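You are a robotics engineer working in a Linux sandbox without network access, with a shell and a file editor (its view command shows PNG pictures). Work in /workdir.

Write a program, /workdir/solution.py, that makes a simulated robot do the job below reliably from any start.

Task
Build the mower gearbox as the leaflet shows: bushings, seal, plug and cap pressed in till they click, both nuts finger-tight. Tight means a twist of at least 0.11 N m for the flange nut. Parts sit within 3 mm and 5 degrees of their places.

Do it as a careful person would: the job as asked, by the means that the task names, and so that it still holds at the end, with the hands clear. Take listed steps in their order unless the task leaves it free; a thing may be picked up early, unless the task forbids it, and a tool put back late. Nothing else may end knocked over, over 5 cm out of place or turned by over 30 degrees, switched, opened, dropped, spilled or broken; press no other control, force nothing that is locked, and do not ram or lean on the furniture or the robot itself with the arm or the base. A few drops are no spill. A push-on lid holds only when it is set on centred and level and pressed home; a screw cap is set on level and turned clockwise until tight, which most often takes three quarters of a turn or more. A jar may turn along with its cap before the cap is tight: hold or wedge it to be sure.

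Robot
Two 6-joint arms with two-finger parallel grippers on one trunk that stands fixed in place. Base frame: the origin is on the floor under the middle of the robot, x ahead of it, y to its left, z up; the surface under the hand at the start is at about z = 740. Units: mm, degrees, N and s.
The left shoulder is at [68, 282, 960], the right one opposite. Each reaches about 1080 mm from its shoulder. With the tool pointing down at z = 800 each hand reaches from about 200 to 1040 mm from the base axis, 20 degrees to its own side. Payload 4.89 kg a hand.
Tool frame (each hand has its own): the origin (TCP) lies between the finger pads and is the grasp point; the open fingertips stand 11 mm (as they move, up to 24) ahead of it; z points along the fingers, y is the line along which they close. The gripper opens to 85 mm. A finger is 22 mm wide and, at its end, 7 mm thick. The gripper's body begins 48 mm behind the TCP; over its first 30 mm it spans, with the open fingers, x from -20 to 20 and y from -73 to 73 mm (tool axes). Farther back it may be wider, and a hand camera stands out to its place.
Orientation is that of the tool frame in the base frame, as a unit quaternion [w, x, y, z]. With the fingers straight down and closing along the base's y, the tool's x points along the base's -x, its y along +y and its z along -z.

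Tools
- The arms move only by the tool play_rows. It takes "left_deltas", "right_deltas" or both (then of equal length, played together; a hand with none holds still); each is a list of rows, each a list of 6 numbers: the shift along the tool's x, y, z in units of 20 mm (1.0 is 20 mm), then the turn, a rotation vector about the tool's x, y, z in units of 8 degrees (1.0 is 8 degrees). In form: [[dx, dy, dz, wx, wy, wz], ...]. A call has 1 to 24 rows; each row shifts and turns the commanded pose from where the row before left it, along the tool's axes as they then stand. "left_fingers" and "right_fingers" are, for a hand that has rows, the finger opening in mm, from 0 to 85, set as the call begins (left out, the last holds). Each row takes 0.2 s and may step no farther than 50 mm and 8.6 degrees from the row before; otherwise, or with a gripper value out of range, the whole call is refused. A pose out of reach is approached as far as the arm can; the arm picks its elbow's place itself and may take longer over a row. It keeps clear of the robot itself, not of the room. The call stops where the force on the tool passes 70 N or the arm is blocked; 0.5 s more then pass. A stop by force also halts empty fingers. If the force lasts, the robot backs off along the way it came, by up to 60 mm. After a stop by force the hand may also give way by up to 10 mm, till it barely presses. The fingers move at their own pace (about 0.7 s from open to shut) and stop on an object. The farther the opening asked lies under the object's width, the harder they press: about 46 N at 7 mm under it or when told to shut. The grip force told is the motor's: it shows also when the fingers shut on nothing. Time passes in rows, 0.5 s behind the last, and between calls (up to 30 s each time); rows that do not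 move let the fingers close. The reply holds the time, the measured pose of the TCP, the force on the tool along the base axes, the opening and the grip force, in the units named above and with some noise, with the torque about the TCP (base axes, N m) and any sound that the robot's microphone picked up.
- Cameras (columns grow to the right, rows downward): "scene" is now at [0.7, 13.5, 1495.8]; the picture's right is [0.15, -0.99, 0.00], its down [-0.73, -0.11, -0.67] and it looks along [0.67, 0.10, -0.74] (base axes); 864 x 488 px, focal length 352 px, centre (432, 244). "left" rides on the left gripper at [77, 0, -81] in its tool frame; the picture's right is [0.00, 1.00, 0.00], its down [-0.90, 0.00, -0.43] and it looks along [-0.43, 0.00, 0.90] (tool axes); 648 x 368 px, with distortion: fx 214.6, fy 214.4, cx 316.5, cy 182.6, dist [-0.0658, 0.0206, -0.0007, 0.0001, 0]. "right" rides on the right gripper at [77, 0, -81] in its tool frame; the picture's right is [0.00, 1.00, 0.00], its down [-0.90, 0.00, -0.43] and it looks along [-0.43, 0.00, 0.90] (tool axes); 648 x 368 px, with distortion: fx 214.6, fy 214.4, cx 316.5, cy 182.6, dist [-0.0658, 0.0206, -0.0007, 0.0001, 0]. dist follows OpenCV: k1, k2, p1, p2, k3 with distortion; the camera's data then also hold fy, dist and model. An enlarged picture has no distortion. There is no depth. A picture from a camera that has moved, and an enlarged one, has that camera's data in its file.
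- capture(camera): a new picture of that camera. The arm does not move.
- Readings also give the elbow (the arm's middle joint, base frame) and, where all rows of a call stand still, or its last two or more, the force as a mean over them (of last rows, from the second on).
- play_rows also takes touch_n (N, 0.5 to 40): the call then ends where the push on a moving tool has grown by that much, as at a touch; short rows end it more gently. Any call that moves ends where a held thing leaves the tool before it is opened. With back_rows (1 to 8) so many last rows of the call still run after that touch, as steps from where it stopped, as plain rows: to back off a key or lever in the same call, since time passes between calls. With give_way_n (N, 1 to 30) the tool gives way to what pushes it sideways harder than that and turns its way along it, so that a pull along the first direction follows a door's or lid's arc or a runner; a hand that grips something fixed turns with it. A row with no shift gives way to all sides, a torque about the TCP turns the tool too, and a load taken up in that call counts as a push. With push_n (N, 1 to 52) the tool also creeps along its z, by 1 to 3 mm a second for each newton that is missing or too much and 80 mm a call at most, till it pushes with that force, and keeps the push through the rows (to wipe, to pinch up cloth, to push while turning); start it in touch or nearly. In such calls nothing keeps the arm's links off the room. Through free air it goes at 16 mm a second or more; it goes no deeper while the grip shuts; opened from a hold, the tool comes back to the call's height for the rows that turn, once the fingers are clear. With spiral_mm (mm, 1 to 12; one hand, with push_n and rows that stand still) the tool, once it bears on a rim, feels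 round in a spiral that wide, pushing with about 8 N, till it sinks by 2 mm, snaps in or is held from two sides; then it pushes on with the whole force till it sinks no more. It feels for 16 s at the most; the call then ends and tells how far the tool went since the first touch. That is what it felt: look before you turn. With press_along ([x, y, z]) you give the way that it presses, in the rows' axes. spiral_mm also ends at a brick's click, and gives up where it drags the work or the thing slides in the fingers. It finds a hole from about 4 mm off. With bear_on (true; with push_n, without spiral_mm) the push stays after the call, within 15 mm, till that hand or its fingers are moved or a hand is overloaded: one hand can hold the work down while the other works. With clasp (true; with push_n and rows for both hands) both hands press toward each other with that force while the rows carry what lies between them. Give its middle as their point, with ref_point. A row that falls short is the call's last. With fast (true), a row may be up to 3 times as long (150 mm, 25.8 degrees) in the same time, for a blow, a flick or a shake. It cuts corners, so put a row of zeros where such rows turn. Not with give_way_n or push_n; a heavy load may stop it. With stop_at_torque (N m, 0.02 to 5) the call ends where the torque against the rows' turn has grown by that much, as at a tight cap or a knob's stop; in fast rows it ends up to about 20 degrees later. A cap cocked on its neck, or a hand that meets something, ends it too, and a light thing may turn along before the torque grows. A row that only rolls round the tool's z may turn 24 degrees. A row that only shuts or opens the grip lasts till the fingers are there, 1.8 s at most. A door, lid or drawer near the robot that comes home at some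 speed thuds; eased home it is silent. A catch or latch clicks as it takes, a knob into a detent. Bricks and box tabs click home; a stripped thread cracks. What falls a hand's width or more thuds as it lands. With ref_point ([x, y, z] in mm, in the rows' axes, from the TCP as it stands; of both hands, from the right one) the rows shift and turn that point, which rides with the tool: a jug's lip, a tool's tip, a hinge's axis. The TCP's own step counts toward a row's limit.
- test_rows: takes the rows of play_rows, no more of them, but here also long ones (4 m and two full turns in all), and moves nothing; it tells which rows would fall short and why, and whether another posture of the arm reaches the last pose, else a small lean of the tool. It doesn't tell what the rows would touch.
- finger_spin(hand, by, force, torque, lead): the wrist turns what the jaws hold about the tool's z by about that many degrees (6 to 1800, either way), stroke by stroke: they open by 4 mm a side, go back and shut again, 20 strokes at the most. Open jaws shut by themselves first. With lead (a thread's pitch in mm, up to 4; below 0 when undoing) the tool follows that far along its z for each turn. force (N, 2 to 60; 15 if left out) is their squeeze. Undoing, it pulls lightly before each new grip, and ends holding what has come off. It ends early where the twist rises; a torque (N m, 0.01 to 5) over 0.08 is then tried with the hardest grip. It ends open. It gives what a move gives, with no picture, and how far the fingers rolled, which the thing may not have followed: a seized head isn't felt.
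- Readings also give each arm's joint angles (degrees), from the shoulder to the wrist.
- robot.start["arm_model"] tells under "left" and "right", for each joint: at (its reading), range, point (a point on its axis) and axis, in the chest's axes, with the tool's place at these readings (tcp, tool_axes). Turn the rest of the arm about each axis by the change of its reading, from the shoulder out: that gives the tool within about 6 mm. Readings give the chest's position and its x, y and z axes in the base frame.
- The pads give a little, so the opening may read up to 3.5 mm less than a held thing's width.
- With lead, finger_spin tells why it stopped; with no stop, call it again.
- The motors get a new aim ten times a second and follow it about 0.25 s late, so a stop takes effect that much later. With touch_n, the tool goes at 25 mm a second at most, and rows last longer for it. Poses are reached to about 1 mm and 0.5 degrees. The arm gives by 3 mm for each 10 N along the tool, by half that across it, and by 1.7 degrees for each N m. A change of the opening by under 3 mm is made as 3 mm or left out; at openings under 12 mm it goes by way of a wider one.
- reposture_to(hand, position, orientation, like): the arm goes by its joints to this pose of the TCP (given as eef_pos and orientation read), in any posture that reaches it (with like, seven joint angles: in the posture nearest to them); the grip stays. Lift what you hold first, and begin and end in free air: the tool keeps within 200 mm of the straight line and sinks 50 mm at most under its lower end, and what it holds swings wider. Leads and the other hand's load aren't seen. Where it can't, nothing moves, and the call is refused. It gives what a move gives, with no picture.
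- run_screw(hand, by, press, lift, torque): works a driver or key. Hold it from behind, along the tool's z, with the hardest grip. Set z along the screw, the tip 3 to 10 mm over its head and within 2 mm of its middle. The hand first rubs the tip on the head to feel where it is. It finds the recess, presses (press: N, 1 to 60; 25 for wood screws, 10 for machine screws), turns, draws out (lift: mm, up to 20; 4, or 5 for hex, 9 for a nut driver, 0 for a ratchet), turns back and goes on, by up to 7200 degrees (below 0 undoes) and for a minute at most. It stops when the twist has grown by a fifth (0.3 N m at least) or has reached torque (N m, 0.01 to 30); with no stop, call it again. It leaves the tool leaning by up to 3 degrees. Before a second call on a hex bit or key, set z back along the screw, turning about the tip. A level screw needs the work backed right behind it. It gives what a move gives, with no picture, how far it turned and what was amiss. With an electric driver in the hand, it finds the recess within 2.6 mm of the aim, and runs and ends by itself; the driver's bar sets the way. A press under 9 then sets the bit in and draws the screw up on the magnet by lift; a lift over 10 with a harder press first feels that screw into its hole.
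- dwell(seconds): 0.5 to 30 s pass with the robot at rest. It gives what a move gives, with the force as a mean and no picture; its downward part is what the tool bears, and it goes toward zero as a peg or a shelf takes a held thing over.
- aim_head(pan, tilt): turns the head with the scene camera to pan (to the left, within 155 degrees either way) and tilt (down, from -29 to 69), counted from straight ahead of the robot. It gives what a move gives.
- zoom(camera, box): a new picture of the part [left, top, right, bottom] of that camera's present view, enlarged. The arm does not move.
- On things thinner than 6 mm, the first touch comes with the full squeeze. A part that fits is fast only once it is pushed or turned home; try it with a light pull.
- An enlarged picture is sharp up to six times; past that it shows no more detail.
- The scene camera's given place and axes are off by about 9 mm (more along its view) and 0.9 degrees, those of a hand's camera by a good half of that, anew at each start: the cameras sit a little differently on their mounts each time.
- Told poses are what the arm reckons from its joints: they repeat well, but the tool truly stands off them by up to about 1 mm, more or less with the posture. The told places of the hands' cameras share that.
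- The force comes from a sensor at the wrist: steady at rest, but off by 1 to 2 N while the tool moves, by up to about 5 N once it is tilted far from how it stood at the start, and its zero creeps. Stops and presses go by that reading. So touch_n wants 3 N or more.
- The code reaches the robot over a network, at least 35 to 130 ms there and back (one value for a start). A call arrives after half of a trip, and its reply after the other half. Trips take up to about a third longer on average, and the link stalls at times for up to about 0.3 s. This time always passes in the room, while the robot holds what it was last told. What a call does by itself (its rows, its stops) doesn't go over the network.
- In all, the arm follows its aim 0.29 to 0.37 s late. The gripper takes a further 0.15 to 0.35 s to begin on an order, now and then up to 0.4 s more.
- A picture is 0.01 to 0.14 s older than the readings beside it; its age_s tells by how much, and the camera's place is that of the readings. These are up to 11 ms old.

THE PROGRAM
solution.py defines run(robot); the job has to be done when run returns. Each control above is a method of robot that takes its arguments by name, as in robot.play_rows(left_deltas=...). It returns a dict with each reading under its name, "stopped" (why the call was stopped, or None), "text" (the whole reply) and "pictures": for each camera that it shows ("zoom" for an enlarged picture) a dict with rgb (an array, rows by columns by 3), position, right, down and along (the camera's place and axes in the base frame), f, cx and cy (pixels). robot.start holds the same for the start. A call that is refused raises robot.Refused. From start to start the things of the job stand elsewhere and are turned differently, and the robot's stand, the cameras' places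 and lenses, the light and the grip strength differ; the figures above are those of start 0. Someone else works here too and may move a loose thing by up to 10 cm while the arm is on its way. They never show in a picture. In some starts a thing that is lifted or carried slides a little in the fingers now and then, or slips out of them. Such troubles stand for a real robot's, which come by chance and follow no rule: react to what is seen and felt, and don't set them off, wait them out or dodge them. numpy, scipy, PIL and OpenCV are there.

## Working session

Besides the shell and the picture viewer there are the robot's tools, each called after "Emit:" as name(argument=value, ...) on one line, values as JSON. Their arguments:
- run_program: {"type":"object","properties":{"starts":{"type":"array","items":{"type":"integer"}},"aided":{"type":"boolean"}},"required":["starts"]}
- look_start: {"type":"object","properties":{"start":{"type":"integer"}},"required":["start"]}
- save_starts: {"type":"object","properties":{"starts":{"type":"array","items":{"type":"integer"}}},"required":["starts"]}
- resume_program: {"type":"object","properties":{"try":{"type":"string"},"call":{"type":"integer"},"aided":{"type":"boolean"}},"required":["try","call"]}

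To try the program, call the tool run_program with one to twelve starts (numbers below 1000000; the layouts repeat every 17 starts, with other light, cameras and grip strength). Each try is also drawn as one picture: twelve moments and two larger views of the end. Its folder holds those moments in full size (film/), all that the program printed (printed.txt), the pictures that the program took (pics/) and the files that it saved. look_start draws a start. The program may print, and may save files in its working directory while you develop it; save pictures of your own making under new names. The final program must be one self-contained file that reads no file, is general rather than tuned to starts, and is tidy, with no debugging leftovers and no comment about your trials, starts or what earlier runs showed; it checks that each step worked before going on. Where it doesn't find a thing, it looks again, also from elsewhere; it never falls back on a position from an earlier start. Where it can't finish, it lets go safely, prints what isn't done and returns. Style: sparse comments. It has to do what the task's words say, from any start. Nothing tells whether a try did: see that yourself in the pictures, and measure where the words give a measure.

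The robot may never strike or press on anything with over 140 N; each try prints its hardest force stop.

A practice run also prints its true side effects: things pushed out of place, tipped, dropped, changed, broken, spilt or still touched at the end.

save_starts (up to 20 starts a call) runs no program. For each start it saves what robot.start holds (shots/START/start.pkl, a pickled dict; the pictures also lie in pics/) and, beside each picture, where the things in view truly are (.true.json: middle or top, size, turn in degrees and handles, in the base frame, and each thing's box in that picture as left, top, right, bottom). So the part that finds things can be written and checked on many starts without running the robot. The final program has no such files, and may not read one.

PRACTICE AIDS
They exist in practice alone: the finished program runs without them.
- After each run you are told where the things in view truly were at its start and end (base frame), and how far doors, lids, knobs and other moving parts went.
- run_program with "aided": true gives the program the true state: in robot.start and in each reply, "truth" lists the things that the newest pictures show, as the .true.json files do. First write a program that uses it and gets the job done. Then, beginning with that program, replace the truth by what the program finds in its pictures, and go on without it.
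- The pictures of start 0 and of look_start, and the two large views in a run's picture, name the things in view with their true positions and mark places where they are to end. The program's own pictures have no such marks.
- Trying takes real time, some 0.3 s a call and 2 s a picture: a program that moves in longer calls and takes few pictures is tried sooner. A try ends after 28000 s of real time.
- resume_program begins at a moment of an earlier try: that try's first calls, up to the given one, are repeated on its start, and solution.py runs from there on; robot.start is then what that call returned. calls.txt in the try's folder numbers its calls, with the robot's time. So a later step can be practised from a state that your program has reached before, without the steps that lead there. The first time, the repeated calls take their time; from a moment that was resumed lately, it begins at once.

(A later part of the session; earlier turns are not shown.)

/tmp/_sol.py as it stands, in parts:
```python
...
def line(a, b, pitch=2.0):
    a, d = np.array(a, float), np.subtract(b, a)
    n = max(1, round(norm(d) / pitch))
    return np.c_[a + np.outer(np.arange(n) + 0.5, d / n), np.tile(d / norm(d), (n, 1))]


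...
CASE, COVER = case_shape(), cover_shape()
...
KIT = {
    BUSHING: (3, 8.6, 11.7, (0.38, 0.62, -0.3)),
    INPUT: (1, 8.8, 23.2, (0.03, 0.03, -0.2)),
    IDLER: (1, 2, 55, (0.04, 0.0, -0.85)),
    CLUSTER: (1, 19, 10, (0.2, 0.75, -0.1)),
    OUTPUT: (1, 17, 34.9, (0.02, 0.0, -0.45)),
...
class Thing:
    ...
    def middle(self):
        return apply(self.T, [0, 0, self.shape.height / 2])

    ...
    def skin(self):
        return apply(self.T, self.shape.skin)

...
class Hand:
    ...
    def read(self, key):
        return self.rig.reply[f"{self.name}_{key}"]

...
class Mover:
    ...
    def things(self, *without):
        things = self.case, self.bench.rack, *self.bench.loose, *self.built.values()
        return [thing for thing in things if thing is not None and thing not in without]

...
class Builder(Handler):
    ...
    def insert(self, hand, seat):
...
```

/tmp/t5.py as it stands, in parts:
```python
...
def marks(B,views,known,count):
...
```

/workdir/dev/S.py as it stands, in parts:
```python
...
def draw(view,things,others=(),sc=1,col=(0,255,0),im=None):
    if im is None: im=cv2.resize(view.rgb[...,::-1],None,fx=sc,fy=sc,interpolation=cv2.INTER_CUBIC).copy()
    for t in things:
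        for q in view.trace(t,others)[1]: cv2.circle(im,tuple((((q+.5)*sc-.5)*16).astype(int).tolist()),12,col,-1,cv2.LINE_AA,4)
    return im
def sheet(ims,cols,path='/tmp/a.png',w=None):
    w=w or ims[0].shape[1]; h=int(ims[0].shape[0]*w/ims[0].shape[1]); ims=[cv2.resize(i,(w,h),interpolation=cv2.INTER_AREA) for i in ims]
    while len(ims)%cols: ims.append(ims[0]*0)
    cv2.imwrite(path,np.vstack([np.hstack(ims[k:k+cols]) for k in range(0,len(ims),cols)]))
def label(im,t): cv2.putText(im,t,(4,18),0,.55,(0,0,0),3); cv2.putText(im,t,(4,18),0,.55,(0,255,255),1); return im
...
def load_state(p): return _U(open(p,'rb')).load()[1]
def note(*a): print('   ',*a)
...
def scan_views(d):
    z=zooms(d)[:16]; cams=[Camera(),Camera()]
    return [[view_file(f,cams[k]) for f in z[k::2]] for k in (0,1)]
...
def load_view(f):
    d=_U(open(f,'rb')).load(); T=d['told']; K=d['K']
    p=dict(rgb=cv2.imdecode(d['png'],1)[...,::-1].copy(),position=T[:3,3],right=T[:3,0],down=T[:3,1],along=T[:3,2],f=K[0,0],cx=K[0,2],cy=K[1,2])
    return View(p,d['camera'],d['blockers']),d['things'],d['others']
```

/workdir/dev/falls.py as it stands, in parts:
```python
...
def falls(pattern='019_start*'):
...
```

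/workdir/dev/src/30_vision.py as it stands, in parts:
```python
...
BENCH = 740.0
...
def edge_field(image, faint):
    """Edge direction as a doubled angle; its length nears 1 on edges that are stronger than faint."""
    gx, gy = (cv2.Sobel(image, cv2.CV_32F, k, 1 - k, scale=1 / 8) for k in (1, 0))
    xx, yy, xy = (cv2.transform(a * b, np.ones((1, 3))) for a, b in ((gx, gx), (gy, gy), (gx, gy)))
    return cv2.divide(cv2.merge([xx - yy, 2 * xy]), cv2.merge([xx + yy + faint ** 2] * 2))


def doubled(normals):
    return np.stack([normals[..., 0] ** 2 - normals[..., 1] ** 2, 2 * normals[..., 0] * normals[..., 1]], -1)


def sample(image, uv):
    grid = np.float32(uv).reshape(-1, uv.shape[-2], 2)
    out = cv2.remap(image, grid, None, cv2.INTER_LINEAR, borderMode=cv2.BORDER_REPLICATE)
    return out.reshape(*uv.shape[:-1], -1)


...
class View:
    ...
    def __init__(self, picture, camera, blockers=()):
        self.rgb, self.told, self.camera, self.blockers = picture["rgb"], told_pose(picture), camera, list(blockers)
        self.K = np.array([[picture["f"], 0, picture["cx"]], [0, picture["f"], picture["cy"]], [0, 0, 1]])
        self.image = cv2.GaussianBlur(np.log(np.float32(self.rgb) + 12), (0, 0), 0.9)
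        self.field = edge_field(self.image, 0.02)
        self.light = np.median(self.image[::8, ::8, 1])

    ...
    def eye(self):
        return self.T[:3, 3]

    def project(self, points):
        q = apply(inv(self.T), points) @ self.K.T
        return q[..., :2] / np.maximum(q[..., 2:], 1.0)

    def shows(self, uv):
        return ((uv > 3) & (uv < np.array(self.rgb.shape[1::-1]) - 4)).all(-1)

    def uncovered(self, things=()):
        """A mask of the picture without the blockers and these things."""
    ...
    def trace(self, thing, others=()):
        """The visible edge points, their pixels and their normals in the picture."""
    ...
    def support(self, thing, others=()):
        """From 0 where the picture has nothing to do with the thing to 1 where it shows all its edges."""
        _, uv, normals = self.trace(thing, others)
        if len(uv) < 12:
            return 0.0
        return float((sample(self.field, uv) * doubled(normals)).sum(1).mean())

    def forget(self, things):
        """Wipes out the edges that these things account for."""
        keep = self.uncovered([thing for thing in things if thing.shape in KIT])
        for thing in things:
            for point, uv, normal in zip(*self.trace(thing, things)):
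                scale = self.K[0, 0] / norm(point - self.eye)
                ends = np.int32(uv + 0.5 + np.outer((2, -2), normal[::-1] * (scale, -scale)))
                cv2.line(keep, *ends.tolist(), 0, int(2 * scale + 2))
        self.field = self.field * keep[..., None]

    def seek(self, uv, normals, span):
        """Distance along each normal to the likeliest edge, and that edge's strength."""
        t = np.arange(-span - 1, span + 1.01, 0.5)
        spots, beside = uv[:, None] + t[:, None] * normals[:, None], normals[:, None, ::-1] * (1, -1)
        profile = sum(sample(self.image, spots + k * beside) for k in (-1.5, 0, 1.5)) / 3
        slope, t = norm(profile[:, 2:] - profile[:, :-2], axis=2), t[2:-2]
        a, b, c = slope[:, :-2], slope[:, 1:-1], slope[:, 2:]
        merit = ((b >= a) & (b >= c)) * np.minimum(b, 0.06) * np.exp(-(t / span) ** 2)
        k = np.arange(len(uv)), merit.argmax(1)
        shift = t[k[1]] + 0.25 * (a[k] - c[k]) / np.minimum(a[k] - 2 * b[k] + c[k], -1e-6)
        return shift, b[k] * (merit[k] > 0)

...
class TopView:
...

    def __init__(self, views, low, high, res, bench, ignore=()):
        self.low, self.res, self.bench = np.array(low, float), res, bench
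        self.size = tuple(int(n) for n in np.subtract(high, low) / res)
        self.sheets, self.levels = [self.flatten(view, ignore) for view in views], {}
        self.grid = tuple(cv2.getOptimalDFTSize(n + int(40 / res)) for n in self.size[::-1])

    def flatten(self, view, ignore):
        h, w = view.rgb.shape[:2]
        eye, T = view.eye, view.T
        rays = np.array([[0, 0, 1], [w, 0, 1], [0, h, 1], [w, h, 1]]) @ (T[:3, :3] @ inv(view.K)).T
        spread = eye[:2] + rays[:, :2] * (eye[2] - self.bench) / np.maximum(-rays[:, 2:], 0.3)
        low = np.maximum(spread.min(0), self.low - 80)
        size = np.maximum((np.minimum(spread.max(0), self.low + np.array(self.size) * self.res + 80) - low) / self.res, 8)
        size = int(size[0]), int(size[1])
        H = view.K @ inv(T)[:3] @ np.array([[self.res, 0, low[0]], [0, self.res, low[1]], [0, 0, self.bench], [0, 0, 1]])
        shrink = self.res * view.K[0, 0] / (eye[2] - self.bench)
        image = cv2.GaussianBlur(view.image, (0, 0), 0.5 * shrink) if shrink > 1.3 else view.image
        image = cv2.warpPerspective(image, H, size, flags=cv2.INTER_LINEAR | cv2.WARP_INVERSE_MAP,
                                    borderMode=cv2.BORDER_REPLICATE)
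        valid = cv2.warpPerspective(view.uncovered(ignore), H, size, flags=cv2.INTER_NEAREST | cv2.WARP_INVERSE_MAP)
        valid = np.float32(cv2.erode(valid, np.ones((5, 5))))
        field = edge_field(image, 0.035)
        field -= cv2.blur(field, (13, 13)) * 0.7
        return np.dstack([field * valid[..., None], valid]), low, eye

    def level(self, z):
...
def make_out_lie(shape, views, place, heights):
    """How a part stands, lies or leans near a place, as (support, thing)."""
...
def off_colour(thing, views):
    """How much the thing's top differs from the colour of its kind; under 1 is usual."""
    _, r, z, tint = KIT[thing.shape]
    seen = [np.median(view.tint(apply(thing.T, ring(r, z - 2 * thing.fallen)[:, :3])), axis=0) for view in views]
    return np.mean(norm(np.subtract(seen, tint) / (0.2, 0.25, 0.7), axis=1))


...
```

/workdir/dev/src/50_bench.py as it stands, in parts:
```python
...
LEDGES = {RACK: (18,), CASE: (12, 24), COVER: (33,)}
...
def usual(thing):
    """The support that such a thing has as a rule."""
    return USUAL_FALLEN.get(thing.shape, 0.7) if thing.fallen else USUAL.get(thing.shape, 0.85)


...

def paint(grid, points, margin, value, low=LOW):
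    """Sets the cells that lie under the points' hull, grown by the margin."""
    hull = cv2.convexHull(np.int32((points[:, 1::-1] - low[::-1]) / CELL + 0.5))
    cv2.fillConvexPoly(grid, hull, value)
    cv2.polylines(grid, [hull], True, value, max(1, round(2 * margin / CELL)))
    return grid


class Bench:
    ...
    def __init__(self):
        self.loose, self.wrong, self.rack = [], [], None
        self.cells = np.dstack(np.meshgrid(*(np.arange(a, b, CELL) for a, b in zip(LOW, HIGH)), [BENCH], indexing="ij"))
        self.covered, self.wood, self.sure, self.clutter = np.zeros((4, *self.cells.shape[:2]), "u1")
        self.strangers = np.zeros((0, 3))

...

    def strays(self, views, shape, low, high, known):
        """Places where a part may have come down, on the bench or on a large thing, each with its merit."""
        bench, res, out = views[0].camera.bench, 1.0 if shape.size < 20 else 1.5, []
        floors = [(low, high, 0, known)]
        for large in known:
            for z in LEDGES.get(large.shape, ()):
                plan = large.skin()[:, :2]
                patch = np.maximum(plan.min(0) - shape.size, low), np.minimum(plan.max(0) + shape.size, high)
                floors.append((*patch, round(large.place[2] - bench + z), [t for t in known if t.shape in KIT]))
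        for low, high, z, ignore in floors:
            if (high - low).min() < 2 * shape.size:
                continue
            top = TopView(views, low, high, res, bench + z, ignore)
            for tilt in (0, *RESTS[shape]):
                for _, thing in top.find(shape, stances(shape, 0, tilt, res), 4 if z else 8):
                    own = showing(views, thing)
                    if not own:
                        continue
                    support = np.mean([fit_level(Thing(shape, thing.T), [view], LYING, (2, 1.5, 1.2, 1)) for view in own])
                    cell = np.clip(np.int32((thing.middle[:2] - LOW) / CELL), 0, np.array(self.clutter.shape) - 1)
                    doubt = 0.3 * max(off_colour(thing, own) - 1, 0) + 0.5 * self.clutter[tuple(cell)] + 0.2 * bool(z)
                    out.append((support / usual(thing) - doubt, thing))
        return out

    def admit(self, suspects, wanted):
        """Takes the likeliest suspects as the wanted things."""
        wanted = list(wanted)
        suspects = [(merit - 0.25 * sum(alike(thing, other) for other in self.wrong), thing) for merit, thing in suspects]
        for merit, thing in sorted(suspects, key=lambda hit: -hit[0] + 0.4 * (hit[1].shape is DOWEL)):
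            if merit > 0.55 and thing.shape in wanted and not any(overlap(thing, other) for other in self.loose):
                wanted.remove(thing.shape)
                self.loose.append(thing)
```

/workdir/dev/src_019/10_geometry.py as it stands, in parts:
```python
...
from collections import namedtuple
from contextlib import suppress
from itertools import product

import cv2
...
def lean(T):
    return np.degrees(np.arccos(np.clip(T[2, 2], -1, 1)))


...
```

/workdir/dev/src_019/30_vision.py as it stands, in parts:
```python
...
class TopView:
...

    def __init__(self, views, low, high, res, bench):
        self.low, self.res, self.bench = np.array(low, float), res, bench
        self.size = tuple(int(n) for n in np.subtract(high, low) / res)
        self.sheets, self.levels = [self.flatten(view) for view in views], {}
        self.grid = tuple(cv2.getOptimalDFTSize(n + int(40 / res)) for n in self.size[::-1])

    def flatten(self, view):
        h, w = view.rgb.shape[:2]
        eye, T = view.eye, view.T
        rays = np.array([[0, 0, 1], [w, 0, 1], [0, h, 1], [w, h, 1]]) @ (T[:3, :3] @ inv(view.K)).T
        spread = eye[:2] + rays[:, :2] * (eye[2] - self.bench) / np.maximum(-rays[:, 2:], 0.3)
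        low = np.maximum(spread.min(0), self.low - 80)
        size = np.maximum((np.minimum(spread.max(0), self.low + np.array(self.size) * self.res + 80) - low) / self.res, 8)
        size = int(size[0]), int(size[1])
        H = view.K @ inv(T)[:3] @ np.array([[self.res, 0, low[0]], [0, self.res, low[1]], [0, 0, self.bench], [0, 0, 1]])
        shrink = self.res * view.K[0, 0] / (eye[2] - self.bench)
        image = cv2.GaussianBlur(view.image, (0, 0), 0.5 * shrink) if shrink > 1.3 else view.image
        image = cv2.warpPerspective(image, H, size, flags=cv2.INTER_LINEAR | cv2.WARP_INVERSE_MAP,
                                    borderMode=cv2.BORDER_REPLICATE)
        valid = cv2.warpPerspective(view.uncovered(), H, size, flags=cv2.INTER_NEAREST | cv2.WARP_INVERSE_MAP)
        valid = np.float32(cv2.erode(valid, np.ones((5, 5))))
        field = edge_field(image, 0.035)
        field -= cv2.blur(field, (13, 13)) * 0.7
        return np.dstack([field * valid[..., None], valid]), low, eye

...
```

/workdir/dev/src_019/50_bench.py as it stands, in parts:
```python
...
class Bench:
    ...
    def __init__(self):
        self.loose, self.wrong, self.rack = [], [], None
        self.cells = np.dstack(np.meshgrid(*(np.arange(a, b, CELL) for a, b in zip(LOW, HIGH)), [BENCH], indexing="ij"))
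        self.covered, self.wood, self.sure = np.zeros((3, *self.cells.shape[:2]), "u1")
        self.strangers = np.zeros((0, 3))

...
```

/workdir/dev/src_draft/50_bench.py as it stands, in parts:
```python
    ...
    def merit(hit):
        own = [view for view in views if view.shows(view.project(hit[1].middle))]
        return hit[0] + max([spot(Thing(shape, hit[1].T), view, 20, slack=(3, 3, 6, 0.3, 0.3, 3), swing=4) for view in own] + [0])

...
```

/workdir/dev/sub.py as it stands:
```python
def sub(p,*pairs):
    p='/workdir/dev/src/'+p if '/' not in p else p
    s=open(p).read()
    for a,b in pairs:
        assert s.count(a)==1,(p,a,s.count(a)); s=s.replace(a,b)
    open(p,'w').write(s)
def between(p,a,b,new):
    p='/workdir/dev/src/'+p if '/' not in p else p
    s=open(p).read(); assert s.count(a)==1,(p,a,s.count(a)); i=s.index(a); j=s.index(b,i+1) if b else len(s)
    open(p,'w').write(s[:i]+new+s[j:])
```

View /tmp/a.png

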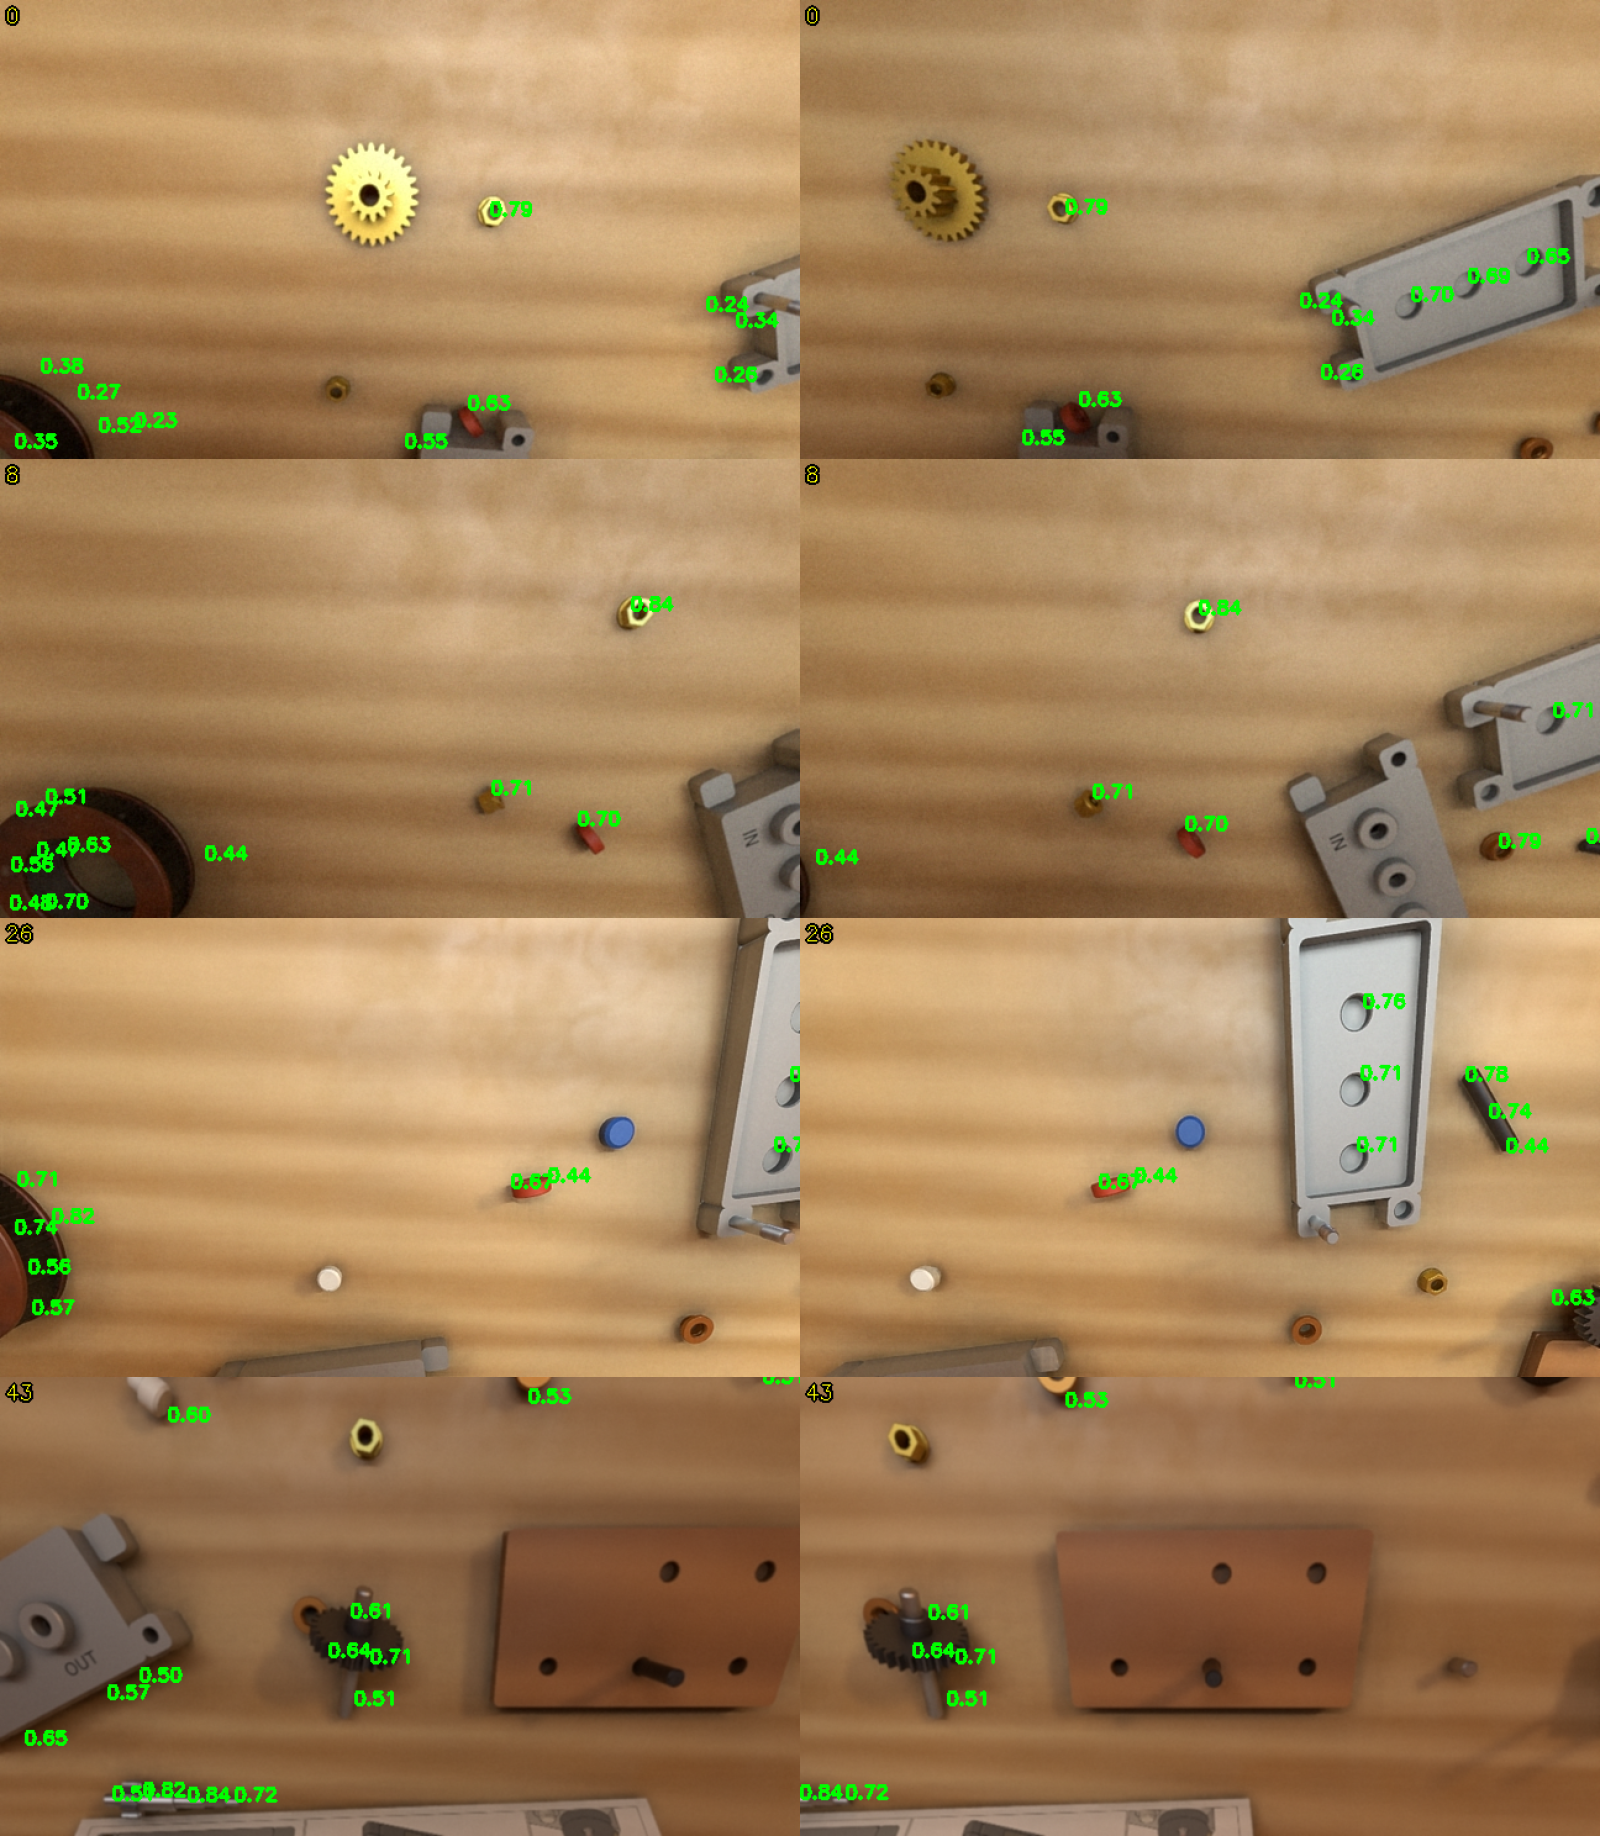

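```bash
cd /workdir/dev; cat > /tmp/e.py <<'EOF'
exec(open('/workdir/dev/sub.py').read())
sub('10_geometry.py',("from contextlib import suppress\n","from contextlib import suppress\nfrom copy import copy\n"))
sub('30_vision.py',
("""        self.field = edge_field(self.image, 0.02)
""","""        self.field, self.heeded = edge_field(self.image, 0.02), np.ones(self.rgb.shape[:2], "u1")
"""),
("""        return float((sample(self.field, uv) * doubled(normals)).sum(1).mean())
""","""        heeded = sample(self.heeded, uv)
        return float((sample(self.field, uv) * doubled(normals) * heeded).sum() / max(heeded.sum(), 0.7 * len(uv)))
"""),
("""        field -= cv2.blur(field, (13, 13)) * 0.7
        return np.dstack([field * valid[..., None], valid]), low, eye
""","""        field -= cv2.blur(field, (13, 13)) * 0.7
        return np.dstack([field * (valid * heeded)[..., None], valid]), low, eye
"""),
("""        valid = cv2.warpPerspective(view.uncovered(ignore), H, size, flags=cv2.INTER_NEAREST | cv2.WARP_INVERSE_MAP)
""","""        valid, heeded = (cv2.warpPerspective(mask, H, size, flags=cv2.INTER_NEAREST | cv2.WARP_INVERSE_MAP)
                         for mask in (view.uncovered(), view.heeded))
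"""),
("res, bench, ignore=()):","res, bench):"),
("self.flatten(view, ignore) for","self.flatten(view) for"),
("def flatten(self, view, ignore):","def flatten(self, view):"),
)
between('30_vision.py','    def forget(self, things):','    def seek(self','''    def without(self, things):
        """The same view, heedless of the edges that these things account for."""
        view = copy(self)
        view.heeded = self.uncovered([thing for thing in things if thing.shape in KIT])
        for thing in things:
            for point, uv, normal in zip(*self.trace(thing, things)):
                scale = self.K[0, 0] / norm(point - self.eye)
                ends = np.int32(uv + 0.5 + np.outer((2, -2), normal[::-1] * (scale, -scale)))
                cv2.line(view.heeded, *ends.tolist(), 0, int(2 * scale + 2))
        return view

''')
between('50_bench.py','    def strays(self','    def admit(self','''    def marks(self, views):
        """How thickly strong edges that are heeded lie on each cell."""
        total, seen = np.zeros((2, *self.wood.shape), "f4")
        for view in views:
            edges = norm(edge_field(view.image, 0.07), axis=2) * view.heeded
            uv = view.project(self.cells + (0, 0, 8))
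            total += view.shows(uv) * sample(cv2.GaussianBlur(edges, (0, 0), 4 * view.K[0, 0] / (view.eye[2] - BENCH)), uv)[..., 0]
            seen += view.shows(uv)
        return total / np.maximum(seen, 1)

    def strays(self, views, shapes, known):
        """Things of these shapes that may have come down where something new shows, each with its merit."""
        views, out = [view.without(known) for view in views], []
        heat = self.marks(views) - 0.8 * self.clutter
        large = sum(paint(np.zeros_like(self.wood), thing.skin(), 6, 1) for thing in known if thing.shape in LEDGES) > 0
        for part, count in ((heat * ~large, 4), (heat * large, 5)):
            for _ in range(count):
                cell = np.unravel_index(part.argmax(), part.shape)
                if part[cell] < 0.12:
                    break
                cv2.circle(part, tuple(map(int, cell[::-1])), 6, 0, -1)
                place = self.cells[cell]
                own = sorted((view for view in views if view.shows(view.project(place))), key=lambda view: norm(view.eye - place))[:2]
                for shape in shapes:
                    support, thing = make_out_lie(shape, own, place, ledges(place, shape, known))
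                    doubt = 0.3 * max(off_colour(thing, own) - 1, 0) + 0.5 * max(0.4 - heat[cell], 0)
                    out.append((support / usual(thing) - doubt, thing))
                    note("stray", place[:2], heat[cell], large[cell], support, off_colour(thing, own), lean(thing.T), out[-1][0])
        return out

''')
sub('50_bench.py',('''def paint(grid''','''def ledges(place, shape, known):
    """The heights over the bench at which a part may rest near a place."""
    heights, bench = set(), True
    for thing in known:
        if thing.shape in LEDGES:
            inside = cv2.pointPolygonTest(cv2.convexHull(np.float32(thing.skin()[:, :2])), tuple(map(float, place[:2])), True)
            if inside > -shape.size / 2:
                heights |= {round(thing.place[2] - BENCH + z) for z in LEDGES[thing.shape]}
            bench &= inside < 25
    return [0] * bench + sorted(heights)


def paint(grid'''),
('''        self.covered, self.wood, self.sure, self.clutter = np.zeros((4, *self.cells.shape[:2]), "u1")
        self.strangers = np.zeros((0, 3))''','''        self.covered, self.wood, self.sure = np.zeros((3, *self.cells.shape[:2]), "u1")
        self.strangers, self.clutter = np.zeros((0, 3)), 0.0'''))
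EOF
python3 /tmp/e.py; cat sub.py; cat > /tmp/t4.py <<'EOF'
import sys; sys.path.insert(0,'/workdir/dev')
from falls import *
import S
F=falls(); ims=[]; cache={}
sel=[int(a) for a in sys.argv[1:] if a.isdigit()]
if not sel: S.note=lambda *a:0
for k,f in enumerate(F):
    if not f['true'] or (sel and k not in sel) or ('-e' in sys.argv and k%2) or ('-o' in sys.argv and not k%2): continue
    vs=[load_view(p) for p in f['wide']]; others=vs[0][2]; vs=[v[0] for v in vs]; tr=f['true']; c=np.array(tr['centre'],float)
    if f['dir'] not in cache:
        job=load_state(f['dir']+'/state_-1.pkl'); B=job.bench; G=scan_views(f['dir'])
        for g,h in zip(G,job.hands):
            for v in g: v.camera=h.camera
        B.clutter=cv2.dilate(B.marks([v.without(job.things()) for v in sum(G,[])]),np.ones((5,5))); cache[f['dir']]=B,B.clutter
        for t in job.things(): paint(B.clutter,t.skin(),0,0) if t.shape in (CASE,COVER) else 0
    B,cl=cache[f['dir']]; B.clutter=cl.copy()
    prev=[(np.array(g['true']['centre']),g['shape']) for g in F[:k] if g['dir']==f['dir'] and g['true']]
    t0=time.time(); out=B.strays(vs,[f['shape']],others); out.sort(key=lambda h:-h[0])
    good=[(m,t) for m,t in out if norm(t.middle[:2]-c[:2])<8+f['shape'].size/3]; bad=[(m,t) for m,t in out if norm(t.middle[:2]-c[:2])>=8+f['shape'].size and not any(norm(t.middle[:2]-q[:2])<s.size+15 for q,s in prev)]
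    g=good[0] if good else (0,None); b=bad[0] if bad else (0,None)
    d=lambda h: '%.2f t%3.0f z%2.0f'%(h[0],lean(h[1].T),h[1].skin()[:,2].min()-740) if h[1] else '-'
    print(k,f['name'][:6],tr['tilt'],d(g),'| bad',d(b),'%.0fs'%(time.time()-t0),'<<<<' if g[0]<max(b[0],.55) else '',flush=True)
    if sel:
        for v in vs: ims.append(label(draw(v,[b[1]] if b[1] else [],col=(0,0,255),im=draw(v,[g[1]] if g[1] else [])),str(k)))
if sel: sheet(ims,2,w=800)
EOF
export OMP_NUM_THREADS=1; (timeout 560 python3 /tmp/t4.py -e > /tmp/o1.txt 2>&1 &) ; timeout 560 python3 /tmp/t4.py -o > /tmp/o2.txt 2>&1; sort -n /tmp/o1.txt /tmp/o2.txt
```

```text
def sub(p,*pairs):
    p='/workdir/dev/src/'+p if '/' not in p else p
    s=open(p).read()
    for a,b in pairs:
        assert s.count(a)==1,(p,a,s.count(a)); s=s.replace(a,b)
    open(p,'w').write(s)
def between(p,a,b,new):
    p='/workdir/dev/src/'+p if '/' not in p else p
    s=open(p).read(); assert s.count(a)==1,(p,a,s.count(a)); i=s.index(a); j=s.index(b,i+1) if b else len(s)
    open(p,'w').write(s[:i]+new+s[j:])
0 oil se 90 0.75 t 90 z 1 | bad 0.17 t  0 z 1 8s 
2 flange 101 - | bad 0.46 t101 z 1 5s <<<<
3 dowel  90 0.84 t 90 z 0 | bad 1.49 t 90 z33 4s <<<<
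4 output 113 - | bad 0.64 t113 z 0 24s <<<<
5 bushin 180 1.18 t180 z 0 | bad 0.46 t180 z 0 13s 
6 idler  90 1.01 t 90 z 0 | bad 0.64 t 97 z19 7s 
7 bushin 67 0.62 t  0 z 0 | bad 0.71 t 70 z-0 9s <<<<
8 cluste 122 - | bad 0.07 t123 z 1 8s <<<<
9 pulley 13 0.93 t  0 z 0 | bad 0.81 t 94 z 0 10s 
10 vent p 90 - | bad 0.82 t 90 z 1 13s <<<<
11 bushin 180 - | bad 0.75 t180 z 1 8s <<<<
12 input  99 - | bad 0.66 t 99 z12 21s <<<<
13 flange 101 0.65 t  0 z 0 | bad 0.56 t180 z 0 7s 
14 vent p 68 0.78 t  0 z 0 | bad 0.85 t 68 z 0 18s <<<<
15 output 47 0.63 t 47 z 0 | bad 0.77 t113 z 0 24s <<<<
16 bushin 67 0.83 t 67 z 0 | bad 0.64 t180 z 0 11s 
17 idler  90 1.01 t 90 z 0 | bad 0.26 t 90 z 0 7s 
18 bushin 67 - | bad 0.71 t 67 z 0 17s <<<<
20 dowel  90 - | bad 0.85 t 90 z24 7s <<<<
21 input  105 0.66 t 99 z24 | bad 0.59 t 99 z 0 27s 
22 dowel  90 - | bad 0.63 t  0 z 0 6s <<<<
23 pulley 90 0.98 t 90 z 0 | bad 0.53 t  0 z33 6s 
24 cluste 180 0.44 t180 z 0 | bad 0.37 t123 z 0 9s <<<<
25 idler  90 1.03 t 90 z 1 | bad 0.57 t 90 z25 9s 
26 oil se 90 - | bad 0.05 t103 z25 9s <<<<
27 input  99 0.96 t 99 z 1 | bad 0.74 t 99 z 1 26s 
28 flange 101 - | bad 0.06 t  0 z13 13s <<<<
29 vent p 90 - | bad 0.57 t 90 z25 14s <<<<
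30 dowel  90 - | bad 1.03 t 90 z13 5s <<<<
38 idler  0 0.68 t  2 z 5 | bad 0.45 t 90 z 0 5s 
39 dowel  90 0.84 t 90 z 0 | bad 0.80 t 90 z 0 8s 
41 vent p 90 0.73 t180 z 0 | bad 0.53 t 90 z 0 23s 
42 flange 101 0.62 t  0 z 0 | bad 0.53 t101 z 0 11s 
43 output 113 0.71 t113 z-1 | bad 0.68 t113 z 0 18s 
44 bushin 180 - | bad 0.80 t 67 z 0 11s <<<<
52 input  99 0.91 t 99 z 1 | bad 0.87 t103 z23 22s 
53 bushin 180 1.24 t180 z 0 | bad 0.51 t 67 z 1 12s 
54 bushin 180 1.16 t180 z 0 | bad 0.17 t 67 z 1 17s 
55 oil se 90 0.91 t 90 z 0 | bad 0.57 t100 z-3 9s 
57 output 113 - | bad 0.28 t113 z 1 40s <<<<
58 dowel  90 0.71 t 90 z 1 | bad 0.89 t 90 z 1 9s <<<<
59 bushin 180 1.07 t180 z 0 | bad 0.60 t180 z 0 15s 
60 cluste 123 0.54 t123 z 0 | bad -0.38 t123 z 1 12s <<<<
61 dowel  90 - | bad 1.08 t 90 z 1 5s <<<<
62 idler  90 1.06 t 90 z 0 | bad 0.66 t 90 z24 5s 
64 vent p 180 1.14 t180 z 0 | bad 0.85 t 68 z 0 15s 
```

```bash
cd /workdir/dev; export OMP_NUM_THREADS=1; python3 /tmp/t4.py 2 3 10 26 30 61 | cut -c1-110
```

```text
    stray [ 666. -612.] 0.7095764 False 0.37590519225407176 2.6735331723080606 2.561320938754782e-06 -0.059818
    stray [ 730. -612.] 0.6734605 False 0.3896518381422892 2.495677555385861 9.697004570245026e-06 0.009710660
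    stray [750. -36.] 0.6709664 False 0.6890250492988552 5.739883011602614 1.4787793334710982e-06 -0.611347198
    stray [ 702. -608.] 0.6408184 False 0.14989551666910617 2.8286845384543975 101.00000178639412 -0.280934796
    stray [542.  20.] 0.77943194 True 0.3821477338650852 1.7405154178402797 101.00000144777643 0.4602520422641
    stray [ 622. -160.] 0.7367594 True 0.31930328532608776 2.8301112126531582 2.831646840510158e-06 -0.1733824
    stray [594.  28.] 0.5161649 True 0.35166450478952804 2.2283935541386146 4.57835029256895 0.045204880569625
    stray [ 658. -176.] 0.5000779 True 0.3385620537668857 2.9361455055668193 7.963470424126384e-06 -0.18253535
    stray [ 630. -200.] 0.48868966 True 0.3963645248966602 3.1092318475999456 100.99999381466621 0.07502424017
2 flange 101 - | bad 0.46 t101 z 1 7s <<<<
    stray [718. 116.] 0.6737507 False 0.4539247513887444 1.2166727111567477 90.0000047360195 0.842847689430464
    stray [758. -20.] 0.583914 False 0.4381407417188068 1.5052734082956196 89.99999496745997 0.724699460948927
    stray [638. 228.] 0.36563283 False 0.44527771248612613 2.0751246579967733 90.00000289193032 0.550834440618
    stray [722.  56.] 0.35830677 False 0.2806776862311281 2.6753546680388043 90.00000356466391 0.0379023518485
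    stray [ 786. -196.] 0.678299 True 0.3484347306778861 0.29205499163889137 7.871404088081626e-06 0.512404015
    stray [ 774. -152.] 0.64305174 True 0.5457861590168189 0.2853962944508687 4.00455336570039e-06 0.802626704
    stray [ 702. -176.] 0.57165086 True 0.36506435285140265 0.3601132867392795 89.99999987988436 0.73012870570
    stray [ 654. -168.] 0.55176055 True 0.7443634521337812 0.8307057095947813 89.99999901532242 1.488726904267
    stray [ 742. -180.] 0.5337269 True 0.3585659674700958 0.3019843900692495 84.59360722575902 0.7171319349401
3 dowel  90 0.84 t 90 z 0 | bad 1.49 t 90 z33 5s <<<<
    stray [626.  56.] 0.7769756 False 0.7066208855739824 3.7855199425881527 179.99999453318128 0.1738024251863
    stray [ 630. -160.] 0.70641077 False 0.5162014546898905 3.558820420584089 90.00000511121716 -0.03021547661
    stray [626. 128.] 0.6727372 False 0.642399109586505 2.143602527177347 68.00000490276618 0.5746322555418031
    stray [750. -32.] 0.640007 False 0.8292698643238184 3.529662843616747 1.9090959104164224e-06 0.21671275200
    stray [594.  32.] 0.7526202 True 0.5086689058346403 1.5866388802454527 179.999995563662 0.5506782014044218
    stray [578.  76.] 0.6671039 True 0.5754347697319825 0.47007153068407204 90.0000043961965 0.822049671045689
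    stray [610. -48.] 0.6249793 True 0.3228191774341327 1.00921157798631 179.99999852122068 0.4584067800814394
    stray [566. 104.] 0.544339 True 0.5006565524281433 2.4030385826255394 89.99999654685675 0.2943120715382573
    stray [598. -92.] 0.52322817 True 0.255599522452351 0.4589367444277784 67.99999528533314 0.36514217493193
10 vent p 90 - | bad 0.82 t 90 z 1 14s <<<<
    stray [ 662. -560.] 0.7956198 False 0.304286427649566 3.075356784732816 5.4668187275950014e-06 -0.26462300
    stray [ 682. -584.] 0.7728936 False 0.304286427649566 3.075356784732816 5.4668187275950014e-06 -0.26462300
    stray [586. -16.] 0.73678356 False 0.3545276680817008 3.093822156740472 89.99999488554965 -0.1216785497625
    stray [606.   4.] 0.6821236 False 0.4347361814832355 3.415019708105502 77.31749483859248 -0.10345422459845
    stray [518. -64.] 0.6924972 True 0.354185573633955 3.8471165145320185 90.00000844262328 -0.348155563453955
    stray [550. -88.] 0.6008048 True 0.5757724466449273 3.571201982036707 102.9405683080247 0.0511714720245984
    stray [ 522. -132.] 0.5758944 True 0.423771438615423 3.6142902689552923 90.00002030911604 -0.1788993112359
    stray [522. -92.] 0.5715604 True 0.5277594831673548 3.5326487203389503 97.49983159744791 -0.00585249729117
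    stray [ 658. -116.] 0.52732116 True 0.4068944247824043 2.872679962095938 89.9999750325017 0.01947376106036
26 oil se 90 - | bad 0.05 t103 z25 10s <<<<
    stray [ 670. -560.] 0.72737604 False 0.36971413900578304 2.720153201337979 89.9999964148733 0.223382317610
    stray [ 666. -612.] 0.69835687 False 0.33176405227004085 1.7071021813988245 93.63711186366079 0.4513974501
    stray [ 654. -244.] 0.69728565 False 0.5501075756262097 3.4496533562732328 1.3713635377634418e-05 0.074085
    stray [ 642. -584.] 0.6711233 False 0.4798736444547947 2.5239839976300438 89.99999911693567 0.502552089620
    stray [ 678. -112.] 0.6917001 True 0.5379900650446627 1.8116263150294745 90.00000008028758 0.8324922355804
    stray [662. -68.] 0.62664056 True 0.4684588110116429 2.7813727461328543 90.00000066517593 0.40250579818342
    stray [590. -84.] 0.6081594 True 0.2800155068082992 0.47478678537369357 90.00000092570234 0.56003101361659
    stray [630. -76.] 0.5502341 True 0.44585339474935215 2.759728391607451 90.00000002440115 0.363788272016469
    stray [ 654. -120.] 0.50713176 True 0.5442701943399041 1.209432724903396 89.99999996542739 1.0257105712087
30 dowel  90 - | bad 1.03 t 90 z13 5s <<<<
    stray [ 630. -592.] 0.6980313 False 0.6518069644864009 2.0091798052658727 90.00000081357791 1.000859987393
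    stray [586.  68.] 0.6877739 False 0.5645830360858506 3.7709393020546558 89.99999788829383 0.29788428155530
    stray [486.  28.] 0.6734516 False 0.3238478678234979 4.317910367977493 2.9575586669421963e-06 -0.519126245
    stray [ 626. -560.] 0.66162795 False 0.2574230176466743 2.7651151085263708 89.9999989886834 -0.01468849726
    stray [466.  88.] 0.57962143 True 0.3766239746922404 1.5829021971913175 90.00000242900491 0.57837729022708
    stray [434.  72.] 0.56826204 True 0.5391058268195693 0.45402594730677076 89.9999979622051 1.07821165363913
    stray [466.  56.] 0.53743905 True 0.3238478678234979 4.317910367977493 2.9575586669421963e-06 -0.519126245
    stray [438.  48.] 0.53400254 True 0.5022370533911688 0.45883986047124964 89.99999679281677 1.0044741067823
    stray [494.  80.] 0.52688265 True 0.5020590899170324 1.5995493995697334 89.99999744920646 0.82425335996314
61 dowel  90 - | bad 1.08 t 90 z 1 5s <<<<
```

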